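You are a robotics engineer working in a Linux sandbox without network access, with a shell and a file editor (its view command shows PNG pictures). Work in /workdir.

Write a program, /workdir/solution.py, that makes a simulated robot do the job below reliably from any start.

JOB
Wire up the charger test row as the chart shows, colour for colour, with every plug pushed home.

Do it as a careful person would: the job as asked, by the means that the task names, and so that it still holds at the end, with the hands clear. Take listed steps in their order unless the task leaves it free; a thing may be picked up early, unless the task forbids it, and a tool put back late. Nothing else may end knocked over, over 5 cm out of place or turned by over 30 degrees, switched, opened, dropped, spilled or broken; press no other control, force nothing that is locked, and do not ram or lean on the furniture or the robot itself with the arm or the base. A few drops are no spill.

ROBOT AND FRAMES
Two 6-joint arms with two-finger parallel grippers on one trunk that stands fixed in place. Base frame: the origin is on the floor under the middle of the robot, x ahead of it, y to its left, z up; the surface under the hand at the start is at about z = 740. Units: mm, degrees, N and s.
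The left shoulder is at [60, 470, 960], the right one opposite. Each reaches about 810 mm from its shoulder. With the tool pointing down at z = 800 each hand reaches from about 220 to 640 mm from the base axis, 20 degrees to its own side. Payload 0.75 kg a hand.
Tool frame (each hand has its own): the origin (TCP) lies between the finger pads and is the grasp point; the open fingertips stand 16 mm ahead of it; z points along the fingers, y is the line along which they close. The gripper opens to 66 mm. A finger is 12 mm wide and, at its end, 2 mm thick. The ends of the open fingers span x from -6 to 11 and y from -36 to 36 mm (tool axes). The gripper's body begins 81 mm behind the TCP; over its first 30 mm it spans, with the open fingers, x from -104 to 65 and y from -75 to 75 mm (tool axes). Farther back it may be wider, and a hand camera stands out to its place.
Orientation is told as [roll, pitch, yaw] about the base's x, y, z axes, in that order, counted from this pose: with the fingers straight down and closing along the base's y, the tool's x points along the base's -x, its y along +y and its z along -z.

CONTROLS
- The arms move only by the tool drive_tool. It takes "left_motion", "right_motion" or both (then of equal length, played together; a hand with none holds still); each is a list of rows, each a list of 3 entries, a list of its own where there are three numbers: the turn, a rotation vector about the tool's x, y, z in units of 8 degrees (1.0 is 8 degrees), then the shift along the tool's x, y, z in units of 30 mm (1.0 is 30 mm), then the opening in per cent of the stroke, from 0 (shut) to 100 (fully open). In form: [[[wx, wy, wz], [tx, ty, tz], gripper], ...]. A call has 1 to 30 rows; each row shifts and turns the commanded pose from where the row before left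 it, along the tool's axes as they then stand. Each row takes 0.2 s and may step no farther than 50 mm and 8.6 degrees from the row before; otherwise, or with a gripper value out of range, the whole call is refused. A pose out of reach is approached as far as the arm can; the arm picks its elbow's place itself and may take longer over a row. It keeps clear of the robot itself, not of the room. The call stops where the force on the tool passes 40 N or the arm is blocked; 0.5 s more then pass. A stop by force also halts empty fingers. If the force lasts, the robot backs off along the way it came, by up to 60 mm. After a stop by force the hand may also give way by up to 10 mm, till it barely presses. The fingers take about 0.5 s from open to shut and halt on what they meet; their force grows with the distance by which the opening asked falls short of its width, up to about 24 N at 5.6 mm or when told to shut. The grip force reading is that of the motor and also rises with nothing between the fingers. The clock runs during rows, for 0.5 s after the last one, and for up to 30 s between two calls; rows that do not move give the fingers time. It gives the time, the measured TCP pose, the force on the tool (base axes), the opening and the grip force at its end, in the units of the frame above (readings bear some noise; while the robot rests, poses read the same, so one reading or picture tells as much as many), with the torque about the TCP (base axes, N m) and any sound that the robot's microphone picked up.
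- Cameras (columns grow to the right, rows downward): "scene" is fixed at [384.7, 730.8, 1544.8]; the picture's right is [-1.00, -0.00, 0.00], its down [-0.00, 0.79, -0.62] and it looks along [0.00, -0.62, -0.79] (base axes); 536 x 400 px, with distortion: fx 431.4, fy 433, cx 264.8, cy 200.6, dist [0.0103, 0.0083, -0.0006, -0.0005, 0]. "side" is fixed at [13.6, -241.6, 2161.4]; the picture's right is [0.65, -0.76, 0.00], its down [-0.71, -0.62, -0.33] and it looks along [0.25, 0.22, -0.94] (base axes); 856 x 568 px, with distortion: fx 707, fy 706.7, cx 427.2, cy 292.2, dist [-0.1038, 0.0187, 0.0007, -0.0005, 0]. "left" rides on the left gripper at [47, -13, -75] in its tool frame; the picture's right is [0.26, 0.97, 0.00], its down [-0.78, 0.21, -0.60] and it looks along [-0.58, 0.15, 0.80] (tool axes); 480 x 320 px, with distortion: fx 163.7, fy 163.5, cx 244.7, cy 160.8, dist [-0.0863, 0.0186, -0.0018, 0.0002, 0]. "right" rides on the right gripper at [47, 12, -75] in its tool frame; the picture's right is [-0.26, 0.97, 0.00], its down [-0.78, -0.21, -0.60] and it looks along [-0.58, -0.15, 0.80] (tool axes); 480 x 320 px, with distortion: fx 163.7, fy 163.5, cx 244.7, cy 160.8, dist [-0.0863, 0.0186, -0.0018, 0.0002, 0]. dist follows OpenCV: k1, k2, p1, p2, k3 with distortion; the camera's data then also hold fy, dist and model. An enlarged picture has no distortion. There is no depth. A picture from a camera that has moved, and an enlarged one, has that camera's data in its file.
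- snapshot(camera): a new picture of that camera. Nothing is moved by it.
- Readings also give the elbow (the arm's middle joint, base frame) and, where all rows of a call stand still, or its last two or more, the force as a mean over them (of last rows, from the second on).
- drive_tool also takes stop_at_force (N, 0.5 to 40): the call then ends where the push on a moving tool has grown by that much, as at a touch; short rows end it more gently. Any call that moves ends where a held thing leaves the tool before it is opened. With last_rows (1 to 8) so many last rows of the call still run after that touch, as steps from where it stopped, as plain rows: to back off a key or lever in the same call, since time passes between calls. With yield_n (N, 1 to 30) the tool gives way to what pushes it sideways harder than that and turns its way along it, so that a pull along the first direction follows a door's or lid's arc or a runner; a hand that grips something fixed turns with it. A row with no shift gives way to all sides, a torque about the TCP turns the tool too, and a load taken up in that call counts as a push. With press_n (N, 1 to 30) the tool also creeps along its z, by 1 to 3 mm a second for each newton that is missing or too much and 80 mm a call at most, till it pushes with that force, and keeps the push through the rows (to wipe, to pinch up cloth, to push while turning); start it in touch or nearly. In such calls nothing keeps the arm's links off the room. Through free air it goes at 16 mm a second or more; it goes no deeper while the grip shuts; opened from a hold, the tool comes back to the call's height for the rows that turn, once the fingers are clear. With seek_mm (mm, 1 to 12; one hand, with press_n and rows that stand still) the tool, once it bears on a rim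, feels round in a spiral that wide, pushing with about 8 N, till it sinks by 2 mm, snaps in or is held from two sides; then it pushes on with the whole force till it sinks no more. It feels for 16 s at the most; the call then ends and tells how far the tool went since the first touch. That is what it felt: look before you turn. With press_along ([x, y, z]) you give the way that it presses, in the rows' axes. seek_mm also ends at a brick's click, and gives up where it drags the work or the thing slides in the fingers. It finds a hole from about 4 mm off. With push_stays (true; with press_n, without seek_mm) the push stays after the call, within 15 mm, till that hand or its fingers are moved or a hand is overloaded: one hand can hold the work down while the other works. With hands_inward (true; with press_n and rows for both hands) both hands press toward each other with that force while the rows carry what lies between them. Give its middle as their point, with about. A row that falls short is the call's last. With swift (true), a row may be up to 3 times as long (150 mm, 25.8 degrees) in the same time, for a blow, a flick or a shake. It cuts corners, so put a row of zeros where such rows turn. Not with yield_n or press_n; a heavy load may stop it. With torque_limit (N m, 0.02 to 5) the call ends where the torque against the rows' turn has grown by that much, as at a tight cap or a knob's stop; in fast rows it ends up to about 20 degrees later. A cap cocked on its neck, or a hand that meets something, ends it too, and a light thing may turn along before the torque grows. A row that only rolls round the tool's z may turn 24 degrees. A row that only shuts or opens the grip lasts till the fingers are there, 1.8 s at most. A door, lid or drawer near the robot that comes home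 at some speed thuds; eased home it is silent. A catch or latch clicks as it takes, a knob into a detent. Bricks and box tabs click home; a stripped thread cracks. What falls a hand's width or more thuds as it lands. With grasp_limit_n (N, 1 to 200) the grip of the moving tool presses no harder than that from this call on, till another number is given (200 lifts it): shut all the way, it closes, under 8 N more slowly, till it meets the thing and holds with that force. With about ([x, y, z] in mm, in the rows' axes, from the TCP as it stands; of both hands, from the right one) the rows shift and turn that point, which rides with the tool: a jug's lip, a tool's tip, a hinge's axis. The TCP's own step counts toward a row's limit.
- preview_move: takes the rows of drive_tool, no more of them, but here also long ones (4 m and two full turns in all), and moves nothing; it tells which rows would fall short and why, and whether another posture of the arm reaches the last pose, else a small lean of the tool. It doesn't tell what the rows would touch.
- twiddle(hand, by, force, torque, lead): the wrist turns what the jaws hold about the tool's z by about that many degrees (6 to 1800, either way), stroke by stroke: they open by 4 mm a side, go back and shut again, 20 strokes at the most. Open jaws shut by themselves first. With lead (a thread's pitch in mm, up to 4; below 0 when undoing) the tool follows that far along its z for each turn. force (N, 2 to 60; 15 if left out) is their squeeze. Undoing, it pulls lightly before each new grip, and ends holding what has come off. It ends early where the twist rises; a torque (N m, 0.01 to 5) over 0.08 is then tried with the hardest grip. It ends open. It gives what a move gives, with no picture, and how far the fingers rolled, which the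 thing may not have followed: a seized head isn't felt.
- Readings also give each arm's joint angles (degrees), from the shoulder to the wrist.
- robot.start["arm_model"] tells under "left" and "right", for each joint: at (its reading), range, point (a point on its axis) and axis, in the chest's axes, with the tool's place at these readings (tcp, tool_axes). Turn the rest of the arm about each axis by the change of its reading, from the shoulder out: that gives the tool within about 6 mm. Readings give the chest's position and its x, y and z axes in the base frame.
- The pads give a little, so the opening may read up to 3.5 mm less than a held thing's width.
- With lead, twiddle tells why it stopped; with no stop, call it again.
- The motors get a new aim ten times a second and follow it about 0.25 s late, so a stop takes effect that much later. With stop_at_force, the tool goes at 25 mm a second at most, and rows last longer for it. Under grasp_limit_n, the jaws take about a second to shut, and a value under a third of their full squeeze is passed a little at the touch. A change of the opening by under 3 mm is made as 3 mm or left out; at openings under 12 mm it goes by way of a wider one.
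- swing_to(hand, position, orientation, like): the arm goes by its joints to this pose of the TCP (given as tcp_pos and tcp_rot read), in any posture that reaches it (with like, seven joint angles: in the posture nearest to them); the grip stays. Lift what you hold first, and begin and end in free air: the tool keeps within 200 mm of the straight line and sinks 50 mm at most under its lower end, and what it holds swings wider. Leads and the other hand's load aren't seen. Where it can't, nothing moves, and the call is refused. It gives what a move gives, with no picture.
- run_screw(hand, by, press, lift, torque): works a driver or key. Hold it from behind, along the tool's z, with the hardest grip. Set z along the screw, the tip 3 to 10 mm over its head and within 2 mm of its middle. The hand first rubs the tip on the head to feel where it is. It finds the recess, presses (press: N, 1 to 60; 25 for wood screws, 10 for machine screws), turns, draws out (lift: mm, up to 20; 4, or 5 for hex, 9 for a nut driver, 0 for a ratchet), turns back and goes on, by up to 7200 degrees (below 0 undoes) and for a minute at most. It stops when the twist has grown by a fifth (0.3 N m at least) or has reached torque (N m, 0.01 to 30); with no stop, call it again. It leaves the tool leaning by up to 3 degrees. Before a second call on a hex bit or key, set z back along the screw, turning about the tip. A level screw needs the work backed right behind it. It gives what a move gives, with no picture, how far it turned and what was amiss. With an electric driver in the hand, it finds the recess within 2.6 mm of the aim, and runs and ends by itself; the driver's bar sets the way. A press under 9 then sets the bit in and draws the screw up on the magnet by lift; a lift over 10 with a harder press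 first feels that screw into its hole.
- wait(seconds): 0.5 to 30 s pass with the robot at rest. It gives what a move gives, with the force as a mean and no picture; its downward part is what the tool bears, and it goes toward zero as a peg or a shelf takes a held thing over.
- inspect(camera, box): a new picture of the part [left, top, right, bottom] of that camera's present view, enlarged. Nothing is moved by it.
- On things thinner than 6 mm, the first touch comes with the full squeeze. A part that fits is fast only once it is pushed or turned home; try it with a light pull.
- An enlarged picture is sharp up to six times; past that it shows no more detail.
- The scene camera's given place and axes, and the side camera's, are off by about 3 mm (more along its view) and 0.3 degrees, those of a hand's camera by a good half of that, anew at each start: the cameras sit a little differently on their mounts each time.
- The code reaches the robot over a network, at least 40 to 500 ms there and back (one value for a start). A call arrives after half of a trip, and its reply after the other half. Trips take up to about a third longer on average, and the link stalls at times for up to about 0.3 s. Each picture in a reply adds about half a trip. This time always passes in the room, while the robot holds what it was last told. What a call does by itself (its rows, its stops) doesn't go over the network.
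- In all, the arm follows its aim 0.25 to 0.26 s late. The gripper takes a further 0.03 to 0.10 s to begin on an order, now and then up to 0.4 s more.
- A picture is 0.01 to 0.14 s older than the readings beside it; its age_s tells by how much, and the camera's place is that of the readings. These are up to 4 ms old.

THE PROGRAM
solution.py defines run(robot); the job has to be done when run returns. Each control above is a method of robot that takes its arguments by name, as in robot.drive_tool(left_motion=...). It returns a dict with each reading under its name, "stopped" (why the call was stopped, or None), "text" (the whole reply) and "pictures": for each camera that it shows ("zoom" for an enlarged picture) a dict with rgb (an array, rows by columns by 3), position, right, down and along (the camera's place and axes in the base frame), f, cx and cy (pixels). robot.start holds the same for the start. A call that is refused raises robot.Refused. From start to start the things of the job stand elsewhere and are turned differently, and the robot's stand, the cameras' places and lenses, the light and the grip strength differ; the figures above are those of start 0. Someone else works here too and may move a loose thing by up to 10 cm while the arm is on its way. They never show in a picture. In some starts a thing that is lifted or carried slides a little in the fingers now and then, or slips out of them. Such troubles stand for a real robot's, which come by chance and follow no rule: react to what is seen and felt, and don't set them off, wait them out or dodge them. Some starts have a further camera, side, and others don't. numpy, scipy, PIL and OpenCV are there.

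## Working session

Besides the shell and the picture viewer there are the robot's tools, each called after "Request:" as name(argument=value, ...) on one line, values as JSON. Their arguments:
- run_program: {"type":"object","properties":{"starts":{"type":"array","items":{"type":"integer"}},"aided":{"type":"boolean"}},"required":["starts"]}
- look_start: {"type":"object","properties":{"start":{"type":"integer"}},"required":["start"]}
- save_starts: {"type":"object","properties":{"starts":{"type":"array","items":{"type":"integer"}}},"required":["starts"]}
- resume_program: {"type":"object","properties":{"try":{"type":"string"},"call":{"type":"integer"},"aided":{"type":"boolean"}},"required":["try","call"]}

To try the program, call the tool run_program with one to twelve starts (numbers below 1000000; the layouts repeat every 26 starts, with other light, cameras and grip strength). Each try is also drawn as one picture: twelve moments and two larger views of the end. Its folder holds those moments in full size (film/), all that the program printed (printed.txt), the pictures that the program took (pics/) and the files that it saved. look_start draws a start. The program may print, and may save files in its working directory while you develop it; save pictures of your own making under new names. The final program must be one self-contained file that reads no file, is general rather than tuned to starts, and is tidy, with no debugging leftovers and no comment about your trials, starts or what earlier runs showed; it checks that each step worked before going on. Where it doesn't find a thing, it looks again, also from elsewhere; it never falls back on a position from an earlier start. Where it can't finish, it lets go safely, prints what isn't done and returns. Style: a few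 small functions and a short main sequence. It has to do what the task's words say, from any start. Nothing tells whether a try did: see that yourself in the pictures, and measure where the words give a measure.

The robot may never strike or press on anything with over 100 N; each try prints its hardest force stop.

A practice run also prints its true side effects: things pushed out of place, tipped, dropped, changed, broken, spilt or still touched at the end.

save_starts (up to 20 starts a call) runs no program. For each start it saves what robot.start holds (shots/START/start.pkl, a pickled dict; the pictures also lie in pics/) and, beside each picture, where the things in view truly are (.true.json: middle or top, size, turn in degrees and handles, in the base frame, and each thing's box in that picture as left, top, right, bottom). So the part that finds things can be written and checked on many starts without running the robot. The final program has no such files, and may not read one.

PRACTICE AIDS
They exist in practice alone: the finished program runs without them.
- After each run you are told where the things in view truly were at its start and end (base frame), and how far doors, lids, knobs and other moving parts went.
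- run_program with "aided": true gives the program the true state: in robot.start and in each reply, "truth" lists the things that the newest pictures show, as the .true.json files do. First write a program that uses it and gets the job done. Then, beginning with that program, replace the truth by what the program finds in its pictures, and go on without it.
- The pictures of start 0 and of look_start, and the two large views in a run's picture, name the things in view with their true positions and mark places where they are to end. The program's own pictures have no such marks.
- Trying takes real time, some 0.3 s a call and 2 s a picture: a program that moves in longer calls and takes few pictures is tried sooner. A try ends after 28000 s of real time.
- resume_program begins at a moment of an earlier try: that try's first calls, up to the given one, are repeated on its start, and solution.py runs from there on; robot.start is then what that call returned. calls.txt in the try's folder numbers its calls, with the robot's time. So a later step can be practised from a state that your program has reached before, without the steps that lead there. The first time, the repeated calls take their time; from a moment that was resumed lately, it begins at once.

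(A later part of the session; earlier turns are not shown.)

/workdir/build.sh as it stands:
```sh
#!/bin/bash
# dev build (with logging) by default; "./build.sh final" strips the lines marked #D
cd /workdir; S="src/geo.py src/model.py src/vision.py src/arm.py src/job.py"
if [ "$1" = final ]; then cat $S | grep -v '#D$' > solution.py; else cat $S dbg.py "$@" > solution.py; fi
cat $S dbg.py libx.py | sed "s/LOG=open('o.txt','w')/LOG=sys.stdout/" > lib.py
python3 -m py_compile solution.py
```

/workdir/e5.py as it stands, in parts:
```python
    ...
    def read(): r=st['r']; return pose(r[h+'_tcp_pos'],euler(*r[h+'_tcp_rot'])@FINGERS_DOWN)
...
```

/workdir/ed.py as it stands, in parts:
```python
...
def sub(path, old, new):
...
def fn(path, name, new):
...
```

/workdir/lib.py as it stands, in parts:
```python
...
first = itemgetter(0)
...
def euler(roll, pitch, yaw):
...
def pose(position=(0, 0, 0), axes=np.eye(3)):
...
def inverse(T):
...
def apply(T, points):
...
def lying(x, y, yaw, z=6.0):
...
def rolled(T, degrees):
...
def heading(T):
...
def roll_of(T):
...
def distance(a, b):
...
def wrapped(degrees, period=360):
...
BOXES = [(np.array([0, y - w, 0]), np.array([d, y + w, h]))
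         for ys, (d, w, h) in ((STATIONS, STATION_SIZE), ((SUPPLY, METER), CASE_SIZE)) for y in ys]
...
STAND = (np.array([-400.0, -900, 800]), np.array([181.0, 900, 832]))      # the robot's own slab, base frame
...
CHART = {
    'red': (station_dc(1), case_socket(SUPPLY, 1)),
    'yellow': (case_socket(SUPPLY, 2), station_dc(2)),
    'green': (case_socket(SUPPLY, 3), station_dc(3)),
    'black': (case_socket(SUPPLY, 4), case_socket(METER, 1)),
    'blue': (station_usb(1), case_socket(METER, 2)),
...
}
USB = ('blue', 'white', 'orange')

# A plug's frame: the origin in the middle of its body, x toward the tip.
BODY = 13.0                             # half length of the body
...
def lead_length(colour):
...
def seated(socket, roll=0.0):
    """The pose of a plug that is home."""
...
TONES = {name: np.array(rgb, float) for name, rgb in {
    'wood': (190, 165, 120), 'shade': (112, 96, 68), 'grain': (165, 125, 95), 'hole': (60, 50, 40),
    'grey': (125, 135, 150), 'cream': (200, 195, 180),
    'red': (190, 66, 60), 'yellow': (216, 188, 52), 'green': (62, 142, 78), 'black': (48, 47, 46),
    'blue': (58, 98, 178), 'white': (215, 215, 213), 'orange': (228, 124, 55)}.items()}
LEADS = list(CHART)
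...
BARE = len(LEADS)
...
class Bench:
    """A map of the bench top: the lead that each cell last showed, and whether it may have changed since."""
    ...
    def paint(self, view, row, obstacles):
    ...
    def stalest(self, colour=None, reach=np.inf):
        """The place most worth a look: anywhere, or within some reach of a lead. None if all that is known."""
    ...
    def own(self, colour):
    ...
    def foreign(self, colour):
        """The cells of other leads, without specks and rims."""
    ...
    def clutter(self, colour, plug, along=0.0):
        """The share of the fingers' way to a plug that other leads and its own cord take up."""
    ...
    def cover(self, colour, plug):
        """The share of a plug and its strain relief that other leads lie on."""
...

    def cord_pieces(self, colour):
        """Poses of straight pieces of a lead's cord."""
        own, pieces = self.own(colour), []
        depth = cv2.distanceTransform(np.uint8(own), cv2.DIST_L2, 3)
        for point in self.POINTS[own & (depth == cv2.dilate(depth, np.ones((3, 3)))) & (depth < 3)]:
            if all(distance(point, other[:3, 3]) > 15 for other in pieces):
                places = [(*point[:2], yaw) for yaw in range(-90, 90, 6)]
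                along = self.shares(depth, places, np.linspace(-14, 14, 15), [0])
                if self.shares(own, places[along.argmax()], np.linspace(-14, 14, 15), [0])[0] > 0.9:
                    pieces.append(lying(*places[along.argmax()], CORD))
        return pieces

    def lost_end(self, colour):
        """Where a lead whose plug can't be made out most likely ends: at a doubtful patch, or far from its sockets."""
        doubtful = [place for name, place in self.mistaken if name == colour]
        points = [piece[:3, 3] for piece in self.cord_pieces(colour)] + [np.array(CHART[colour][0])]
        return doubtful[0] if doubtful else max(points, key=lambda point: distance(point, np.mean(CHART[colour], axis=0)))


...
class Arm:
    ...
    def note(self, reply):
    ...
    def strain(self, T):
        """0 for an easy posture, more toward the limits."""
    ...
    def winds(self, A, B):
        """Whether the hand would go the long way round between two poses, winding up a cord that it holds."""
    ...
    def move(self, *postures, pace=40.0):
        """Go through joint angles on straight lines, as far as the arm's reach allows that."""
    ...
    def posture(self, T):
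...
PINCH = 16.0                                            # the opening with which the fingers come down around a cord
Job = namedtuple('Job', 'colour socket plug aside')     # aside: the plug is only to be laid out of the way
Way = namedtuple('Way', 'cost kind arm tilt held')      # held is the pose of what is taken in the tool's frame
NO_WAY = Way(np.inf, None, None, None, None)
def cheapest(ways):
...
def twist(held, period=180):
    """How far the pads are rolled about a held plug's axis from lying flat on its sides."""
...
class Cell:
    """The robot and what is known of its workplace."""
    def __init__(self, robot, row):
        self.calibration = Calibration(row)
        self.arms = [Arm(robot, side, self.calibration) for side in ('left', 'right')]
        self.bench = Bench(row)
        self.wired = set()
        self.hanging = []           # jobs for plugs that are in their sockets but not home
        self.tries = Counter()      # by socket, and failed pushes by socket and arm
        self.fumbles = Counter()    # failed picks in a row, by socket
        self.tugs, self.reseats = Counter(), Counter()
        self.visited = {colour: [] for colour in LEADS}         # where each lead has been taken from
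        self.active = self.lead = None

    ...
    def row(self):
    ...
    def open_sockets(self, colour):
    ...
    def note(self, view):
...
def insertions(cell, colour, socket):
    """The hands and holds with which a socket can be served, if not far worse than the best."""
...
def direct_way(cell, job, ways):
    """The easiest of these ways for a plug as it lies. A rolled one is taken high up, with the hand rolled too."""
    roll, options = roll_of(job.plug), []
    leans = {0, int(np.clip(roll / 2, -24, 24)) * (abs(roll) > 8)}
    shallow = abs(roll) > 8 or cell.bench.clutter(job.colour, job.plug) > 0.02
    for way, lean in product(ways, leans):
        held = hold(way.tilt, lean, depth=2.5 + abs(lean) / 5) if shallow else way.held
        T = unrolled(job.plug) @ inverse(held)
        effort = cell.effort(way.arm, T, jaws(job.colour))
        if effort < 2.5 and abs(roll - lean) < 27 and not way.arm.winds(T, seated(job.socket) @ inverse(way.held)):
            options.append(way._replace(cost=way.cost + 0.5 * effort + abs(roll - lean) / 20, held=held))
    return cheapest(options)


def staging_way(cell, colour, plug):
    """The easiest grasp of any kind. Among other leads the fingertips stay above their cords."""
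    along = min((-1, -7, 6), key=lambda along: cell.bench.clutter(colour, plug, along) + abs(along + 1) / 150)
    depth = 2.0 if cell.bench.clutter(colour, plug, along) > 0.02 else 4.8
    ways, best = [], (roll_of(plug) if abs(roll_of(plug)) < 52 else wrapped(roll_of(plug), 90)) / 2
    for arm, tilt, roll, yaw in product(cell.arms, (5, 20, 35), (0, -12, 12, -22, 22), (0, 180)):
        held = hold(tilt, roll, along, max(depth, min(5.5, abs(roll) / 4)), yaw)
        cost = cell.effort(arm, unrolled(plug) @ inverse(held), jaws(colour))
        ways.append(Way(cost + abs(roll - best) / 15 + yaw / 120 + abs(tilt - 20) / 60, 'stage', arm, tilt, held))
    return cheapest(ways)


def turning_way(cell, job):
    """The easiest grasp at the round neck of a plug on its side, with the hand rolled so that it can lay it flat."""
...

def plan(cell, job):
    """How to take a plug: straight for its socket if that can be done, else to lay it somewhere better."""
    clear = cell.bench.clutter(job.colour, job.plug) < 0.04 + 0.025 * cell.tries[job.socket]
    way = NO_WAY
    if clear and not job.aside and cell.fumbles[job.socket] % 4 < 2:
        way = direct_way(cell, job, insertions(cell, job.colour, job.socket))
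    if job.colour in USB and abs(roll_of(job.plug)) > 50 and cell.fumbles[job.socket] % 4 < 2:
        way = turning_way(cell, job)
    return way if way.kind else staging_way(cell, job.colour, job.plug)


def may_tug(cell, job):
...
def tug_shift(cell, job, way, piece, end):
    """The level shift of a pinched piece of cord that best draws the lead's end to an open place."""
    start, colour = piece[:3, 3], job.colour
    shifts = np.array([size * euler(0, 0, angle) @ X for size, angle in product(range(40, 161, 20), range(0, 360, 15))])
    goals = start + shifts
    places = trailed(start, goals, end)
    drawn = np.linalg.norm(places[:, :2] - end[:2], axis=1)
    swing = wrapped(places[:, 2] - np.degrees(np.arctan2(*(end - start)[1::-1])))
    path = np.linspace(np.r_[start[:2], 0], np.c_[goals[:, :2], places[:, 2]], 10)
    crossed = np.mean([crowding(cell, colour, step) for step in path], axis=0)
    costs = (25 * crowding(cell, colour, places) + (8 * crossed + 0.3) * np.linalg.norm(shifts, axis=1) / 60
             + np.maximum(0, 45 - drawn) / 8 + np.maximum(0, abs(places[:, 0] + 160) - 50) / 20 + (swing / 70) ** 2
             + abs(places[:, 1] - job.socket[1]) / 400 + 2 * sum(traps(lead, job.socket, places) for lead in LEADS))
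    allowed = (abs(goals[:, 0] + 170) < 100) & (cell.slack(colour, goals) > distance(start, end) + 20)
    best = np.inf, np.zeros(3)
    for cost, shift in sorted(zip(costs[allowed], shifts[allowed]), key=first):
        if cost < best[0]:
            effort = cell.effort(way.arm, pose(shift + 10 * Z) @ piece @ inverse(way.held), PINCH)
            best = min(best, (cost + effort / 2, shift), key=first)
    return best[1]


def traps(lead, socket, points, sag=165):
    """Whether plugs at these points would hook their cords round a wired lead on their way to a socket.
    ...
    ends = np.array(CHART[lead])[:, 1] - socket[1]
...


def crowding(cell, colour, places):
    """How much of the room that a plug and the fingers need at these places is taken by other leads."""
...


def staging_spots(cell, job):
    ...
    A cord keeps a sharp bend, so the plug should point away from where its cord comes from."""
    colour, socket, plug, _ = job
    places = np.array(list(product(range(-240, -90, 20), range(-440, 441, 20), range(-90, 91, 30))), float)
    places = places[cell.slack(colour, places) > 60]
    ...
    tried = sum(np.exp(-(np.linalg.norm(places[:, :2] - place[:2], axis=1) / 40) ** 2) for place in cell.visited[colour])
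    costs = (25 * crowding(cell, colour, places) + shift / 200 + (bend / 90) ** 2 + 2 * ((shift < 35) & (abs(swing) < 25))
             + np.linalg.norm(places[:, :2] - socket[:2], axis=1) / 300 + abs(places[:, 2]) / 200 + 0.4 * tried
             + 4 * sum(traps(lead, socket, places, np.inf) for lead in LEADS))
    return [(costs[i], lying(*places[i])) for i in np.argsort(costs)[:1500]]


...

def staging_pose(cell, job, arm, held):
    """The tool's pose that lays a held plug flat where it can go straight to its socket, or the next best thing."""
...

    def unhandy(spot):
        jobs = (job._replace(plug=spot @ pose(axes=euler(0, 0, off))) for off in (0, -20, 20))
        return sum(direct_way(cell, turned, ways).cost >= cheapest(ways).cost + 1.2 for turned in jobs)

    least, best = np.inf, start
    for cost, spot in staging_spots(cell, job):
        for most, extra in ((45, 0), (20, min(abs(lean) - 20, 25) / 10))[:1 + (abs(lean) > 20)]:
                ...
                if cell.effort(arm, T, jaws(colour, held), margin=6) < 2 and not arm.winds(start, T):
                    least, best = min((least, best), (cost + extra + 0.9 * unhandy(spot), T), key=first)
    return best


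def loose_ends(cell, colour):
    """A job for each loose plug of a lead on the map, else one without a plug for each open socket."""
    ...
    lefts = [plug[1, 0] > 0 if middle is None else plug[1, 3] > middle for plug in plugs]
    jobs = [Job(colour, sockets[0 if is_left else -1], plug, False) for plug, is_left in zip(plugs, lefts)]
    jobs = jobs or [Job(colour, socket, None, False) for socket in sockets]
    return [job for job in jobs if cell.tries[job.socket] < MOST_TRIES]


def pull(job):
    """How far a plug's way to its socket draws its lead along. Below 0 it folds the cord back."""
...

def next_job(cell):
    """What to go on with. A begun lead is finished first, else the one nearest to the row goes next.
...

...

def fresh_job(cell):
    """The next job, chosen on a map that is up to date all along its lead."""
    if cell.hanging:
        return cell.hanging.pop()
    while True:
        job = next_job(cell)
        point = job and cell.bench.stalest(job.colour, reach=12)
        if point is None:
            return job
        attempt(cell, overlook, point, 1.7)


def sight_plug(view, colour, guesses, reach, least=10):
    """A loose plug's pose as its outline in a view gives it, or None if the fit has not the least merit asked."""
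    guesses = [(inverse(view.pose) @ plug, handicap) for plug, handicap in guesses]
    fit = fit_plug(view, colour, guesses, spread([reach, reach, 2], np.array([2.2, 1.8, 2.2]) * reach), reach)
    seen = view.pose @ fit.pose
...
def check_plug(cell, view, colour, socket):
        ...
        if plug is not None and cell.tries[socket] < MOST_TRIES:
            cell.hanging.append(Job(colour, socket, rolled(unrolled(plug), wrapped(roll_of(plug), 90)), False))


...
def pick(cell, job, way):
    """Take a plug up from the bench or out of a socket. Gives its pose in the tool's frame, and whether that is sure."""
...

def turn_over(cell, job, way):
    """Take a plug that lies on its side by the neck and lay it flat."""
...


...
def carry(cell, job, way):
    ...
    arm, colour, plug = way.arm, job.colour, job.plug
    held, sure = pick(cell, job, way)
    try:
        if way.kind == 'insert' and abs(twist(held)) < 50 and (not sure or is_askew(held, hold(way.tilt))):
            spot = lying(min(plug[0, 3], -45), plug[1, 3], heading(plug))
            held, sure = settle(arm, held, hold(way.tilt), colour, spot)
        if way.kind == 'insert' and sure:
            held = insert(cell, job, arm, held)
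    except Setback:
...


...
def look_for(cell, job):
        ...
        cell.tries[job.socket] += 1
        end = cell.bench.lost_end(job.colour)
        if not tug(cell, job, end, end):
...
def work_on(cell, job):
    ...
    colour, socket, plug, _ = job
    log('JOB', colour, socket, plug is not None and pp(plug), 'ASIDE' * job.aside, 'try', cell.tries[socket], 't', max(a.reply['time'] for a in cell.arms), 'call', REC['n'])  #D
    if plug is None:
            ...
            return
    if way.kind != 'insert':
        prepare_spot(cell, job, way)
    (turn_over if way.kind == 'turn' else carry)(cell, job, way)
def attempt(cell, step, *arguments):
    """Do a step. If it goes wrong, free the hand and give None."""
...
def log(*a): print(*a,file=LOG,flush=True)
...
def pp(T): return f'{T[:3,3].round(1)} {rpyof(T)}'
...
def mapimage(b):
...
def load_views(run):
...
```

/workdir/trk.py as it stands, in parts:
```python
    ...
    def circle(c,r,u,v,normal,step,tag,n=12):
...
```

View /workdir/m.png

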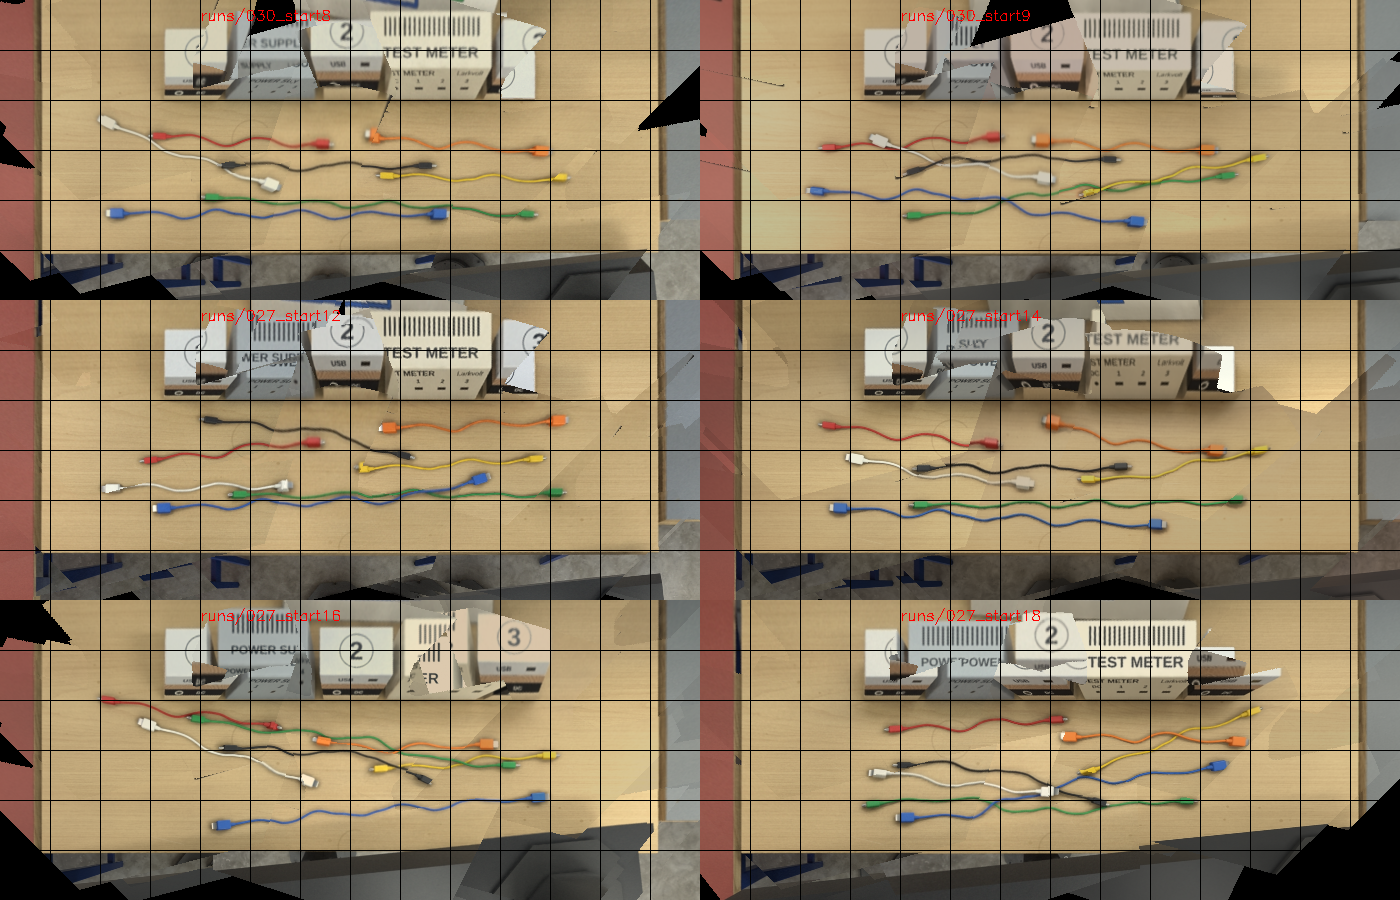

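```bash
cd /workdir && cp -r src old/src_027 && cat ed.py && cat > e1.py <<'E'
from ed import *
sub(V,'''    def cord_pieces(self, colour):''','''    def pins(self, colour):
        """The leads that lie on a lead: they show where its track is broken."""
        count, parts, stats, _ = cv2.connectedComponentsWithStats(np.uint8(self.own(colour)), connectivity=4)
        gaps = [cv2.distanceTransform(np.uint8(parts != k), cv2.DIST_L2, 3) * self.CELL
                for k in range(1, count) if stats[k, cv2.CC_STAT_AREA] > 12]
        if len(gaps) < 2:
            return []
        nearest, second = np.sort(gaps, axis=0)[:2]
        broken = (nearest < 5) & (second < 30) & (self.foreign(colour) > 0)
        return [other for other in LEADS if (broken & self.own(other)).sum() > 3]

    def cord_pieces(self, colour):''')
E
python3 e1.py && ./build.sh && cat > t10.py <<'E'
from lib import *
for run in sys.argv[1:]:
    Vs=load_views(run); bench=Bench(Vs[0].rec['row'])
    for V in Vs:
        if V.rec['tag'][0]!='survey': break
        bench.paint(V,V.rec['row'],BOXES)
    print(run[9:],{c:bench.pins(c) for c in LEADS if bench.pins(c)})
E
python3 t10.py runs/027_start{4,8,9,10,11,12,13,14,15,16,17,18}
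```

```text
import re
def sub(path, old, new):
    s=open(path).read()
    assert s.count(old)==1,(path,old[:60],s.count(old))
    open(path,'w').write(s.replace(old,new))
def fn(path, name, new):
    s=open(path).read()
    ms=list(re.finditer(r'^( *)def %s\('%name,s,re.M)); assert len(ms)==1,(name,len(ms))
    m=ms[0]; e=re.compile(r'\n+(?= {0,%d}\S)'%len(m[1])).search(s,m.end())
    end=e.start() if e else len(s.rstrip('\n'))
    open(path,'w').write(s[:m.start()]+new.strip('\n')+s[end:])
J,V,A,M,G=('src/'+x+'.py' for x in 'job vision arm model geo'.split())
start4 {'green': ['yellow', 'green', 'black', 'white', 'orange'], 'black': ['black', 'blue'], 'blue': ['black', 'blue']}
start8 {}
start9 {'red': ['white'], 'green': ['yellow', 'green', 'black', 'blue'], 'white': ['black']}
start10 {'black': ['yellow', 'green', 'black', 'blue'], 'white': ['blue']}
start11 {'black': ['black', 'blue'], 'white': ['red']}
start12 {'green': ['green', 'black', 'blue']}
start13 {'green': ['black', 'blue'], 'white': ['green', 'blue', 'white']}
start14 {'black': ['green', 'black', 'blue']}
start15 {'yellow': ['yellow', 'green'], 'black': ['black', 'blue'], 'white': ['blue', 'white']}
start16 {'red': ['green'], 'yellow': ['yellow', 'green', 'black'], 'green': ['orange'], 'black': ['yellow']}
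start17 {'white': ['red']}
start18 {'yellow': ['orange'], 'green': ['green', 'black', 'blue'], 'black': ['black', 'blue', 'white']}
```

```bash
cd /workdir && cat > e1.py <<'E'
from ed import *
fn(V,'pins','''
    def parts(self, colour):
        """The connected patches of a lead, without specks."""
        count, labels, stats, _ = cv2.connectedComponentsWithStats(np.uint8(self.own(colour)), connectivity=4)
        return [labels == k for k in range(1, count) if stats[k, cv2.CC_STAT_AREA] > 50]

    def pins(self, colour):
        """The leads that lie on a lead: they show where its track is broken."""
        gaps = [cv2.distanceTransform(np.uint8(~part), cv2.DIST_L2, 3) * self.CELL for part in self.parts(colour)]
        if len(gaps) < 2:
            return set()
        nearest, second = np.sort(gaps, axis=0)[:2]
        broken = (0 < nearest) & (nearest < 5) & (second < 30)
        return {other for other in LEADS for part in self.parts(other) if (part & broken).sum() > 3}
''')
E
python3 e1.py && ./build.sh && python3 t10.py runs/027_start{4,8,9,10,11,12,13,14,15,16,17,18}
```

```text
start4 {'green': {'white', 'orange', 'yellow', 'black'}, 'blue': {'black'}}
start8 {'white': {'black'}}
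start9 {'red': {'white'}, 'green': {'yellow', 'blue'}}
start10 {}
start11 {'white': {'red'}}
start12 {'green': {'blue'}}
start13 {'green': {'blue'}}
start14 {}
start15 {'yellow': {'green'}}
start16 {'red': {'green'}, 'yellow': {'green'}, 'green': {'orange'}}
start17 {'white': {'red'}}
start18 {'yellow': {'orange'}, 'green': {'blue'}, 'black': {'white'}}
```

```bash
cd /workdir && cat > e1.py <<'E'
from ed import *
fn(V,'parts','''
    def traced(self, colour):
        """The cells of a lead without specks."""
        _, labels, stats, _ = cv2.connectedComponentsWithStats(np.uint8(self.own(colour)))
        return self.own(colour) & (stats[labels, cv2.CC_STAT_AREA] > 50)
''')
fn(V,'pins','''
    def touches(self, colour, other):
        return (cv2.dilate(np.uint8(self.traced(colour)), np.ones((5, 5))) & self.traced(other)).sum() > 3
''')
sub(M,"USB = ('blue', 'white', 'orange')\n","USB = ('blue', 'white', 'orange')\nLONG = ('green', 'blue')\n")
sub(J,"Job = namedtuple('Job', 'colour socket plug aside')     # aside: the plug is only to be laid out of the way\n",
"Job = namedtuple('Job', 'colour socket plug hoist')     # hoist: None, or how the lead is lifted clear and laid anew\nHoist = namedtuple('Hoist', 'arm spot')                 # spot is where the held plug is at the end of that\n")
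sub(J,"self.active = self.lead = None","self.active = self.lead = self.topmost = None")
sub(J,"""        if effort < 2.5 and abs(roll - lean) < 27 and not way.arm.winds(T, seated(job.socket) @ inverse(way.held)):
""","""        winds = effort < 2.5 and not job.hoist and way.arm.winds(T, seated(job.socket) @ inverse(way.held))
        if effort < 2.5 and abs(roll - lean) < 27 and not winds:
""")
sub(J,"def staging_way(cell, colour, plug):","def staging_way(cell, colour, plug, arms):")
sub(J,"product(cell.arms, (5, 20, 35), (0, -12, 12, -22, 22), (0, 180))","product(arms, (5, 20, 35), (0, -12, 12, -22, 22), (0, 180))")
fn(J,'plan','''
def plan(cell, job):
    """How to take a plug: straight for its socket if that can be done, else to lay it somewhere better."""
    clear = cell.bench.clutter(job.colour, job.plug) < 0.04 + 0.025 * cell.tries[job.socket]
    way, arms = NO_WAY, [job.hoist.arm] if job.hoist else cell.arms
    if clear and cell.fumbles[job.socket] % 4 < 2:
        way = direct_way(cell, job, [way for way in insertions(cell, job.colour, job.socket) if way.arm in arms])
    if job.colour in USB and abs(roll_of(job.plug)) > 50 and cell.fumbles[job.socket] % 4 < 2:
        way = turning_way(cell, job)
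    return way if way.kind else staging_way(cell, job.colour, job.plug, arms)
''')
sub(J," + 2 * sum(traps(lead, job.socket, places) for lead in LEADS))",")")
s=open(J).read(); a=s.index('def traps('); b=s.index('def crowding('); open(J,'w').write(s[:a]+s[b:])
sub(J,"""    costs = (25 * crowding(cell, colour, places) + shift / 200 + (bend / 90) ** 2 + 2 * ((shift < 35) & (abs(swing) < 25))
             + np.linalg.norm(places[:, :2] - socket[:2], axis=1) / 300 + abs(places[:, 2]) / 200 + 0.4 * tried
             + 4 * sum(traps(lead, socket, places, np.inf) for lead in LEADS))
""","""    idle = (shift < 35) & (abs(swing) < 25) & (not hoist)
    costs = (25 * crowding(cell, colour, places) + shift / 200 + (bend / 90) ** 2 + 2 * idle + 0.4 * tried
             + np.linalg.norm(places[:, :2] - socket[:2], axis=1) / 300 + abs(places[:, 2]) / 200)
""")
sub(J,"""    colour, socket, plug, _ = job
    places = np.array(list(product(range(-240""","""    colour, socket, plug, hoist = job
    places = np.array(list(product(range(-240""")
sub(J,'''
    def unhandy(spot):
        jobs = (job._replace(plug=spot @ pose(axes=euler(0, 0, off))) for off in (0, -20, 20))
        return sum(direct_way(cell, turned, ways).cost >= cheapest(ways).cost + 1.2 for turned in jobs)

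''','')
sub(J,"0.9 * unhandy(spot)","unhandy(cell, job, spot, ways)")
sub(J,'''def staging_pose(cell''','''def unhandy(cell, job, spot, ways):
    """A cost for the chance that a plug laid on a spot can't go straight to its socket by one of these ways."""
    jobs = (job._replace(plug=spot @ pose(axes=euler(0, 0, off)), hoist=None) for off in (0, -20, 20))
    return 0.9 * sum(direct_way(cell, turned, ways).cost >= cheapest(ways).cost + 1.2 for turned in jobs)


def staging_pose(cell''')
sub(J,'''def loose_ends(cell''','''def aloft(arm, held, point, yaw, pitch, turns=(0, -20, 20)):
    """Cost and pose of the tool that holds a plug at a point most easily, about in a direction and tipped up."""
    grip, options = inverse(rolled(held, -twist(held))), []
    for aside, extra in product(turns, (0, -20, 20, 35)):
        T = pose(point, euler(0, -max(0, pitch + extra), yaw + aside)) @ grip
        options.append((arm.strain(T) + abs(aside) / 40 + abs(extra) / 40, T))
        if options[0][0] < 0.5:
            break
    return min(options, key=first)


def peeling(arm, held, colour, end):
    """Costs and tool poses along the arc on which a held plug peels its lead off the bench, toward the other end."""
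    plug, length, turns = arm.tool @ held, lead_length(colour), (0, -30, 30, -60, 60, -90, 90, -135, 135)
    feet = np.linspace(end, plug[:3, 3], 11)[1:] * [1, 1, 0]
    tops = [aloft(arm, held, foot + (length + 35) * Z, heading(plug), 40, turns) for foot in feet]
    best = np.argmin([cost + i / 2 for i, (cost, _) in enumerate(tops)])
    out, yaw = plug[:3, 3] * [1, 1, 0] - feet[best], heading(tops[best][1] @ held)
    return [aloft(arm, held, feet[best] + np.cos(angle) * out + np.sin(angle) * (length - 45) * Z,
                  heading(plug) + wrapped(yaw - heading(plug)) * angle / 2, 40 * np.sin(angle), turns)
            for angle in np.radians((25, 55))] + [tops[best]]


def paying_out(arm, held, colour, spot):
    """Costs and tool poses along the arc on which a hanging lead is laid straight behind a spot for its held plug."""
    radius = lead_length(colour) - 35
    yield aloft(arm, held, apply(spot, [-radius, 0, radius + 70]), heading(spot), 40)
    for angle in (*np.radians((85, 60, 38)), np.arcsin(100 / radius)):
        point = apply(spot, radius * np.array([np.cos(angle) - 1, 0, np.sin(angle)]))
        yield aloft(arm, held, point, heading(spot), 40 * np.sin(angle))


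def laying_sites(cell, job, direct):
    """Costs and poses of both plugs for the lines on which a hanging lead might be laid, the cheapest first."""
    colour, socket, _, _ = job
    length, (other,) = lead_length(colour) - 5, set(CHART[colour]) - {socket}
    ends = np.array(list(product(range(-270, -50, 15), range(-540, 541, 20), range(40, 141, 10))), float)
    ends[:, 2] *= np.sign(other[1] - socket[1])
    spots = ends - np.c_[length * np.cos(np.radians(ends[:, 2])), length * np.sin(np.radians(ends[:, 2])), 0 * ends[:, 2] + 180]
    inside = np.all([(abs(p[:, 0] + 162) < 110) & (abs(p[:, 1]) < 550)
                     & (apply(cell.row, p * [1, 1, 0])[:, 0] > STAND[1][0] + 45) for p in (ends, spots)], axis=0)
    ends, spots = ends[inside], spots[inside]
    drag = np.maximum(0, np.linalg.norm(ends[:, :2] - (socket - 70 * X)[:2], axis=1) - (length - 55))
    costs = (25 * crowding(cell, colour, ends) + (0 if direct else 10) * crowding(cell, colour, spots) + drag / 40
             + (np.linalg.norm(ends[:, :2] - other[:2], axis=1) + np.linalg.norm(spots[:, :2] - socket[:2], axis=1)) / 300)
    return [(costs[i], lying(*spots[i]), lying(*ends[i])) for i in np.argsort(costs)[:1500]]


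def best_laying(cell, job, way):
    """Cost and spot of the held plug for the best line to lay a hanging lead on, with its other plug at hand."""
    other = job._replace(socket=(set(CHART[job.colour]) - {job.socket}).pop())
    ways, best, tried = insertions(cell, job.colour, other.socket), (np.inf, None), 0
    for cost, spot, end in laying_sites(cell, job, way.kind == 'insert'):
        if cost > best[0] or tried == 30:
            break
        arc = paying_out(way.arm, way.held, job.colour, spot)
        if all(effort < 2 for effort, _ in arc):
            best, tried = min(best, (cost + unhandy(cell, other, end, ways), spot), key=first), tried + 1
    return best


def hoisting_job(cell, jobs):
    """The best job that lifts a lead clear by one of these plugs and takes it toward either socket, or None."""
    colour, options = jobs[0].colour, []
    for (_, _, plug, _), arm, socket in product(jobs, cell.arms, CHART[colour]):
        job = Job(colour, socket, plug, Hoist(arm, None))
        way = plan(cell, job)
        if way.kind:
            tried = sum(distance(plug[:3, 3], place) < 25 for place in cell.visited[colour])
            options.append((way.cost + 2.5 * (way.kind != 'insert') + 1.5 * tried + cell.tries[socket] / 2
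                            + 10 * cell.bench.clutter(colour, plug) + 20 * cell.bench.cover(colour, plug), job, way))
    best = np.inf, None
    for cost, job, way in sorted(options, key=first):
        if cost < best[0]:
            more, spot = best_laying(cell, job, way)
            log('   hoist?', job.socket[1], job.plug[:2, 3], way.arm.side, way.kind, round(cost, 1), round(more, 1), spot is not None and pp(spot))  #D
            best = min(best, (cost + more, job._replace(hoist=Hoist(way.arm, spot))), key=first)
    return best[1]


def loose_ends(cell''')
sub(J,"plug, False) for plug, is_left","plug, None) for plug, is_left")
sub(J,"Job(colour, socket, None, False)","Job(colour, socket, None, None)")
sub(J,"wrapped(roll_of(plug), 90)), False))","wrapped(roll_of(plug), 90)), None))")
fn(J,'next_job','''
def covered(cell, colour):
    """How much of the loose leads lies where a lead's loop will."""
    (left, right), bench = np.array(CHART[colour])[:, 1], cell.bench

    def inside(points):
        return (points[..., 0] > -(200 if colour in LONG else 150)) & (abs(points[..., 1] - (left + right) / 2) < (left - right) / 2 + 30)

    loose = [other for other in LEADS if other != colour and cell.open_sockets(other)]
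    return sum((0.4 if other in LONG else 1) * (min(1, (bench.traced(other) & inside(bench.POINTS)).sum() / 60)
               + sum(inside(plug[:3, 3]) for plug in bench.plugs(other))) for other in loose)


def next_lead(cell):
    """The lead to go on with: a begun one, else the one that will cover least of the others. The long ones go last."""
    def cost(colour):
        sockets = cell.open_sockets(colour)
        return (8 * len(sockets) - 3 * (colour == cell.lead) + 4 * (colour in LONG) + covered(cell, colour)
                + 1.5 * max(0, sum(cell.tries[socket] for socket in sockets) - 4) + 2 * (not cell.bench.plugs(colour)))

    return min((colour for colour in LEADS if loose_ends(cell, colour)), key=cost, default=None)


def needs_hoist(cell, job):
    """Whether a loose lead may lie under another, or its other plug would be dragged over the bench."""
    colour, plugs = job.colour, cell.bench.plugs(job.colour)[:2]
    drags = max(distance(plug[:3, 3], job.socket - 70 * X) for plug in plugs) > lead_length(colour) + 20
    under = colour not in LONG or any(cell.bench.touches(colour, other) for other in LEADS if other not in LONG)
    return len(cell.open_sockets(colour)) == 2 and (drags or under and colour != cell.topmost)


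def next_job(cell, colour):
    """The end of a lead to go on with, and how."""
    def cost(job):
        by_stand = (cell.row @ job.plug)[0, 3] < STAND[1][0] + 40
        return (10 * cell.bench.clutter(colour, job.plug) - job.plug[0, 3] / 60 + 1.5 * by_stand
                + 1.5 * max(0, cell.tries[job.socket] - 3) - max(0, pull(job)) / 60)

    jobs = loose_ends(cell, colour)
    if jobs[0].plug is None:
        return jobs[0]
    job = min(jobs, key=cost)
    return needs_hoist(cell, job) and hoisting_job(cell, jobs) or job
''')
fn(J,'fresh_job','''
def fresh_job(cell):
    """The next job, chosen on a map that is up to date: all over for a new lead, along the cord for a begun one."""
    if cell.hanging:
        return cell.hanging.pop()
    while True:
        colour = next_lead(cell)
        if colour is None:
            return None
        point = cell.bench.stalest() if len(cell.open_sockets(colour)) == 2 else None
        point = cell.bench.stalest(colour, reach=12) if point is None else point
        if point is None:
            cell.lead = colour
            return next_job(cell, colour)
        attempt(cell, overlook, point, 1.7)
''')
sub(J,'''def turn_over(cell''','''def hoist(cell, job, arm, held):
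    """Lift a lead by its held plug till it hangs free of all others, and lay it straight on top of them."""
    colour, plugs = job.colour, cell.bench.plugs(job.colour)
    end = plugs[0][:3, 3] if plugs else cell.bench.lost_end(colour, job.plug[:3, 3])
    cell.bench.cells[cell.bench.own(colour)] = BARE
    for arc in (peeling(arm, held, colour, end), paying_out(arm, held, colour, job.hoist.spot)):
        arm.move(*(arm.posture(T) for cost, T in arc if cost < np.inf), pace=25)
        log('  hoisted', pp(arm.tool @ held), arm.force); film(cell)  #D


def turn_over(cell''')
sub(J,'''        if way.kind == 'insert' and sure:
''','''        if job.hoist:
            hoist(cell, job, arm, held)
        if way.kind == 'insert' and sure:
''')
sub(J,'''    held, sure = pick(cell, job, way)
    try:
''','''    held, sure = pick(cell, job, way)
    cell.topmost = colour if job.hoist or colour == cell.topmost else None
    try:
''')
sub(J,"    if way.kind != 'insert':\n        prepare_spot","    if way.kind != 'insert' and not job.hoist:\n        prepare_spot")
sub(J,"'ASIDE' * job.aside","job.hoist and ('HOIST', job.hoist.arm.side, pp(job.hoist.spot))")
sub(J,"cell.bench.lost_end(job.colour)","cell.bench.lost_end(job.colour, np.mean(CHART[job.colour], axis=0))")
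sub(V,'''    def lost_end(self, colour):
        """Where a lead whose plug can't be made out most likely ends: at a doubtful patch, or far from its sockets."""''','''    def lost_end(self, colour, start):
        """Where a lead whose plug can't be made out most likely ends: at a doubtful patch, or far from a start."""''')
sub(V,"distance(point, np.mean(CHART[colour], axis=0)))","distance(point, start))")
E
python3 e1.py && cat >> dbg.py <<'E'
def film(cell):
    NPIC[0]+=1; log(f'    [f{NPIC[0]:03d}]')
    cv2.imwrite(f'f{NPIC[0]:03d}.jpg', cell.arms[0].robot.snapshot(camera='scene')['pictures']['scene']['rgb'][:, :, ::-1])
E
./build.sh && cat > t11.py <<'E'
from lib import *
class R: pass
ims=[]
for s in map(int,sys.argv[1:]):
    r=R(); r.start=pickle.load(open(f'shots/{s}/start.pkl','rb'))
    Vs=load_views(f'runs/027_start{s}'); cell=Cell(r,Vs[0].rec['row'])
    for V in Vs:
        if V.rec['tag'][0]!='survey': break
        cell.note(V)
    im=mapimage(cell.bench); b=cell.bench; px=lambda q:tuple(int(v) for v in ((b.CORNER[:2]-q[:2])[::-1]/b.CELL))
    t=time.time(); print('==',s,cell.row[:2,3],next_lead(cell),{c:round(covered(cell,c),1) for c in LEADS},round(time.time()-t,1))
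    print({e[1]:''.join(sorted({w.arm.side[0] for w in insertions(cell,c,e)})) for c in LEADS for e in CHART[c]})
    for c in LEADS:
        t=time.time(); j=hoisting_job(cell,loose_ends(cell,c))
        if j is None: print(c,'NONE'); continue
        print(c,j.socket[1],j.plug[:2,3],j.hoist.arm.side,plan(cell,j).kind,round(time.time()-t,1))
        col=tuple(map(float,TONES[c][::-1])); cv2.arrowedLine(im,px(apply(j.hoist.spot,-(lead_length(c)-5)*X)),px(j.hoist.spot[:3,3]),col,1,tipLength=.03); cv2.circle(im,px(j.plug[:3,3]),14,col,1)
    ims.append(im[60:])
cv2.imwrite('m.png',np.vstack(ims))
E
python3 t11.py 8 16 14
```

```text
== 8 [534.29 -73.15] orange {'red': np.float64(3.0), 'yellow': np.float64(3.0), 'green': np.float64(10.0), 'black': np.float64(5.0), 'blue': np.float64(11.8), 'white': np.float64(5.0), 'orange': np.float64(0.5)} 1.2
{346.0: 'l', 219.5: 'l', 179.5: 'l', 27.0: 'lr', 139.5: 'l', -292.0: 'r', 99.5: 'lr', -99.5: 'r', 292.0: 'l', -139.5: 'r', -27.0: 'r', -179.5: 'r', -219.5: 'r', -346.0: 'r'}
   hoist? 219.5 [-95.25  56.25] left insert 0.0 0.9 [-65.  148.2   6. ] [  0.   0. -80.]
   hoist? 346.0 [-95.25  56.25] left insert 0.4 1.5 [-66.5 502.5   6. ] [ 0.  0. 50.]
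   hoist? 346.0 [-74.25 380.25] left insert 0.8 1.5 [-66.5 502.5   6. ] [ 0.  0. 50.]
   hoist? 219.5 [-74.25 380.25] left insert 0.8 0.9 [-65.  148.2   6. ] [  0.   0. -80.]
red 219.5 [-95.25  56.25] left insert 1.0
   hoist? 27.0 [-159.75 -414.25] right insert 0.3 5.8 [ -62.8 -461.9    6. ] [  0.   0. -70.]
   hoist? 179.5 [-159.75 -414.25] right stage 2.5 1.6 [-267.2  281.9    6. ] [  0.   0. 110.]
   hoist? 179.5 [-150.75  -78.25] right stage 3.4 1.6 [-267.2  281.9    6. ] [  0.   0. 110.]
   hoist? 27.0 [-150.75  -78.25] right stage 3.4 5.8 [ -62.8 -461.9    6. ] [  0.   0. -70.]
yellow 179.5 [-159.75 -414.25] right stage 2.9
   hoist? 139.5 [-198.75  278.25] left insert 0.0 inf False
   hoist? -292.0 [-230.25 -350.75] right insert 0.4 inf False
   hoist? -292.0 [-198.75  278.25] left stage 2.5 6.9 [-270.  -201.5    6. ] [  0.   0. -90.]
   hoist? 139.5 [-230.25 -350.75] right stage 2.9 1.6 [-120.   181.5    6. ] [ 0.  0. 90.]
green 139.5 [-230.25 -350.75] right stage 3.3
   hoist? -99.5 [-132.75 -151.25] right insert 0.4 4.1 [ -60.5 -456.9    6. ] [  0.   0. -60.]
   hoist? 99.5 [-132.75  245.25] left insert 0.6 5.0 [-75.5 436.9   6. ] [ 0.  0. 60.]
   hoist? 99.5 [-132.75 -151.25] right insert 1.6 1.1 [-193.   185.5    6. ] [  0.   0. 110.]
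black 99.5 [-132.75 -151.25] right insert 2.1
   hoist? 292.0 [-228.75  466.25] left insert 0.0 inf False
   hoist? -139.5 [-228.75  466.25] left stage 2.5 1.7 [-258.2 -193.4    6. ] [   0.    0. -100.]
   hoist? 292.0 [-233.25 -173.75] right stage 3.8 5.8 [-258.2  273.4    6. ] [  0.   0. 100.]
   hoist? -139.5 [-233.25 -173.75] right stage 3.8 inf False
blue -139.5 [-228.75  466.25] left stage 3.2
   hoist? -27.0 [-171.75  168.25] left stage 2.5 5.8 [-96.9 419.9   6. ] [ 0.  0. 60.]
   hoist? -179.5 [-171.75  168.25] left stage 2.5 2.7 [-253.4 -205.4    6. ] [   0.    0. -110.]
   hoist? -27.0 [-44.25 480.75] left stage 2.5 5.8 [-96.9 419.9   6. ] [ 0.  0. 60.]
   hoist? -179.5 [-44.25 480.75] left stage 2.5 2.7 [-253.4 -205.4    6. ] [   0.    0. -110.]
   hoist? -27.0 [-171.75  168.25] right stage 4.5 1.3 [-178.4    5.4    6. ] [  0.   0. 110.]
   hoist? -179.5 [-171.75  168.25] right stage 4.5 1.4 [ -61.6 -325.4    6. ] [  0.   0. -70.]
white -179.5 [-171.75  168.25] left stage 3.5
   hoist? -219.5 [-104.25 -374.25] right insert 0.4 0.8 [ -60. -139.    6.] [ 0.  0. 90.]
   hoist? -219.5 [-77.25 -51.75] right insert 0.5 0.8 [ -60. -139.    6.] [ 0.  0. 90.]
   hoist? -346.0 [-104.25 -374.25] right insert 0.5 0.9 [ -75. -501.    6.] [  0.   0. -90.]
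   hoist? -346.0 [-77.25 -51.75] right insert 0.6 0.9 [ -75. -501.    6.] [  0.   0. -90.]
orange -219.5 [-104.25 -374.25] right insert 0.6
== 16 [ 481.21 -121.81] orange {'red': np.float64(3.8), 'yellow': np.float64(6.4), 'green': np.float64(11.2), 'black': np.float64(4.4), 'blue': np.float64(11.8), 'white': np.float64(4.4), 'orange': np.float64(1.8)} 1.2
{346.0: 'l', 219.5: 'l', 179.5: 'lr', 27.0: 'r', 139.5: 'lr', -292.0: 'r', 99.5: 'lr', -99.5: 'r', 292.0: 'l', -139.5: 'r', -27.0: 'r', -179.5: 'r', -219.5: 'r', -346.0: 'r'}
   hoist? 346.0 [ -1.75 483.25] left insert 0.4 1.1 [-56.7 497.5   6. ] [ 0.  0. 70.]
   hoist? 219.5 [ -1.75 483.25] left insert 0.4 0.8 [-60.  143.4   6. ] [  0.   0. -90.]
red 219.5 [ -1.75 483.25] left insert 0.4
   hoist? 27.0 [-113.25 -392.25] right insert 0.0 3.4 [ -62.8 -401.9    6. ] [  0.   0. -70.]
   hoist? 179.5 [-113.25 -392.25] right insert 1.1 1.1 [-177.2  221.9    6. ] [  0.   0. 110.]
yellow 179.5 [-113.25 -392.25] right insert 1.0
   hoist? 139.5 [-131.25 -315.75] right stage 3.8 1.0 [-182.9  272.1    6. ] [  0.   0. 100.]
   hoist? -292.0 [-131.25 -315.75] right stage 3.8 inf False
green 139.5 [-131.25 -315.75] right stage 0.8
   hoist? 99.5 [-158.25 -146.25] right insert 1.0 1.0 [-193.   265.5    6. ] [  0.   0. 110.]
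   hoist? -99.5 [-158.25 -146.25] right insert 1.0 4.6 [ -62.  -545.5    6. ] [  0.   0. -70.]
black 99.5 [-158.25 -146.25] right insert 1.2
   hoist? 292.0 [-248.25  256.25] left stage 3.3 inf False
   hoist? -139.5 [-248.25  256.25] left stage 3.3 2.2 [-213.2 -153.4    6. ] [   0.    0. -100.]
   hoist? 292.0 [-248.25  256.25] right stage 3.8 1.8 [-180.   342.8    6. ] [ 0.  0. 90.]
   hoist? -139.5 [-248.25  256.25] right stage 3.8 inf False
   hoist? 292.0 [-194.25 -372.75] right stage 4.1 2.3 [-180.   322.8    6. ] [ 0.  0. 90.]
   hoist? -139.5 [-194.25 -372.75] right stage 4.1 inf False
blue -139.5 [-248.25  256.25] left stage 2.9
   hoist? -27.0 [-162.75   83.25] left stage 2.5 6.0 [-61.6 525.4   6. ] [ 0.  0. 70.]
   hoist? -179.5 [-162.75   83.25] left stage 2.5 4.6 [-240.1 -161.     6. ] [   0.    0. -100.]
   hoist? -27.0 [-48.75 404.75] left stage 3.3 4.3 [-61.6 405.4   6. ] [ 0.  0. 70.]
   hoist? -179.5 [-48.75 404.75] left stage 3.3 5.1 [-240.1 -141.     6. ] [   0.    0. -100.]
   hoist? -27.0 [-162.75   83.25] right stage 4.0 1.0 [-178.4  105.4    6. ] [  0.   0. 110.]
   hoist? -179.5 [-162.75   83.25] right stage 4.0 1.1 [ -61.6 -305.4    6. ] [  0.   0. -70.]
white -27.0 [-162.75   83.25] right stage 4.0
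   hoist? -219.5 [ -90.75 -270.75] right insert 0.9 0.8 [ -60. -139.    6.] [ 0.  0. 90.]
   hoist? -219.5 [-86.25  48.75] right insert 1.2 0.8 [ -60. -139.    6.] [ 0.  0. 90.]
   hoist? -346.0 [-86.25  48.75] right insert 1.4 0.8 [ -75. -461.    6.] [  0.   0. -90.]
   hoist? -346.0 [ -90.75 -270.75] right insert 1.5 0.8 [ -75. -461.    6.] [  0.   0. -90.]
orange -219.5 [ -90.75 -270.75] right insert 0.7
== 14 [580.39  68.72] orange {'red': np.float64(3.0), 'yellow': np.float64(4.1), 'green': np.float64(10.0), 'black': np.float64(4.0), 'blue': np.float64(11.0), 'white': np.float64(4.0), 'orange': np.float64(1.0)} 1.2
{346.0: 'l', 219.5: 'l', 179.5: 'l', 27.0: 'l', 139.5: 'l', -292.0: 'r', 99.5: 'l', -99.5: 'lr', 292.0: 'l', -139.5: 'r', -27.0: 'l', -179.5: 'r', -219.5: 'r', -346.0: 'r'}
   hoist? 219.5 [-93.75 116.25] left insert 0.2 0.8 [-60.  143.4   6. ] [  0.   0. -90.]
   hoist? 346.0 [-93.75 116.25] left insert 0.4 0.8 [-75.  456.6   6. ] [ 0.  0. 90.]
   hoist? 346.0 [-53.25 440.25] left insert 0.7 0.8 [-75.  456.6   6. ] [ 0.  0. 90.]
   hoist? 219.5 [-53.25 440.25] left insert 0.7 0.8 [-60.  143.4   6. ] [  0.   0. -90.]
red 219.5 [-93.75 116.25] left insert 0.9
   hoist? 179.5 [-104.25 -410.25] right stage 2.5 5.7 [-267.2  121.9    6. ] [  0.   0. 110.]
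   hoist? 27.0 [-104.25 -410.25] right stage 2.5 8.9 [ -53.7 -536.7    6. ] [  0.   0. -60.]
   hoist? 179.5 [-161.25  -80.25] right stage 3.4 5.7 [-267.2  121.9    6. ] [  0.   0. 110.]
   hoist? 27.0 [-161.25  -80.25] right stage 3.4 8.9 [ -53.7 -536.7    6. ] [  0.   0. -60.]
   hoist? 179.5 [-161.25  -80.25] left stage 4.9 2.1 [-270.   402.6    6. ] [ 0.  0. 90.]
   hoist? 27.0 [-161.25  -80.25] left stage 4.9 1.8 [-98.7 -56.7   6. ] [  0.   0. -60.]
yellow 27.0 [-161.25  -80.25] left stage 6.5
   hoist? -292.0 [-203.25 -368.25] right insert 0.0 inf False
   hoist? 139.5 [-212.25  261.75] left insert 0.1 inf False
   hoist? 139.5 [-203.25 -368.25] right stage 2.5 4.1 [-197.9   92.1    6. ] [  0.   0. 100.]
   hoist? -292.0 [-212.25  261.75] left stage 2.5 3.4 [-180.  -281.5    6. ] [  0.   0. -90.]
green -292.0 [-212.25  261.75] left stage 3.7
   hoist? 99.5 [-138.75  256.25] left insert 0.4 1.8 [-52.5 443.1   6. ] [ 0.  0. 80.]
   hoist? 99.5 [-137.25 -142.25] left insert 0.4 1.8 [-52.5 443.1   6. ] [ 0.  0. 80.]
   hoist? -99.5 [-137.25 -142.25] left insert 1.8 0.8 [ -52.5 -163.1    6. ] [  0.   0. -80.]
   hoist? -99.5 [-138.75  256.25] left insert 1.8 0.8 [ -52.5 -163.1    6. ] [  0.   0. -80.]
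black 99.5 [-138.75  256.25] left insert 0.9
   hoist? 292.0 [-219.75  420.25] left insert 0.2 inf False
   hoist? -139.5 [-219.75  420.25] left stage 2.5 1.3 [ -56.8 -193.4    6. ] [  0.   0. -80.]
   hoist? 292.0 [-249.75 -212.75] right stage 3.3 8.1 [-258.2  113.4    6. ] [  0.   0. 100.]
   hoist? -139.5 [-249.75 -212.75] right stage 3.3 inf False
   hoist? 292.0 [-249.75 -212.75] left stage 3.5 inf False
   hoist? -139.5 [-249.75 -212.75] left stage 3.5 1.3 [ -57.  -225.3    6. ] [  0.   0. -70.]
blue -139.5 [-219.75  420.25] left stage 4.2
   hoist? -27.0 [-116.25  389.75] left insert 0.2 5.1 [-61.6 305.4   6. ] [ 0.  0. 70.]
   hoist? -27.0 [-168.75   54.75] left insert 0.2 5.1 [-61.6 305.4   6. ] [ 0.  0. 70.]
   hoist? -179.5 [-116.25  389.75] left stage 2.5 2.2 [-263.1 -259.9    6. ] [   0.    0. -120.]
   hoist? -179.5 [-168.75   54.75] left stage 2.5 2.2 [-263.1 -259.9    6. ] [   0.    0. -120.]
white -179.5 [-116.25  389.75] left stage 2.3
   hoist? -219.5 [-103.75 -326.25] right stage 3.2 0.8 [ -60. -139.    6.] [ 0.  0. 90.]
   hoist? -346.0 [-103.75 -326.25] right stage 3.2 1.6 [ -63.7 -525.9    6. ] [  0.   0. -50.]
orange -219.5 [-103.75 -326.25] right stage 0.5
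```

```bash
cd /workdir && cat > e1.py <<'E'
from ed import *
sub(J,"""             + (np.linalg.norm(ends[:, :2] - other[:2], axis=1) + np.linalg.norm(spots[:, :2] - socket[:2], axis=1)) / 300)
""","""             + np.linalg.norm(ends[:, :2] - other[:2], axis=1) / 300 + ((spots[:, :2] - socket[:2]) ** 2).sum(1) / 200 ** 2)
""")
sub(J,"    cell.topmost = colour if job.hoist or colour == cell.topmost else None\n","")
sub(J,"        self.active = self.lead = self.topmost = None\n","        self.active = self.lead = None\n        self.on_top = False         # whether the lead in work is known to lie on top of all others\n")
sub(J,"under and colour != cell.topmost","under and not cell.on_top")
sub(J,"            cell.lead = colour\n","            cell.lead, cell.on_top = colour, cell.on_top and colour == cell.lead\n")
sub(J,"film(cell)  #D\n","film(cell)  #D\n    cell.on_top = True\n")
E
python3 e1.py && ./build.sh
```

```text
(no output)
```

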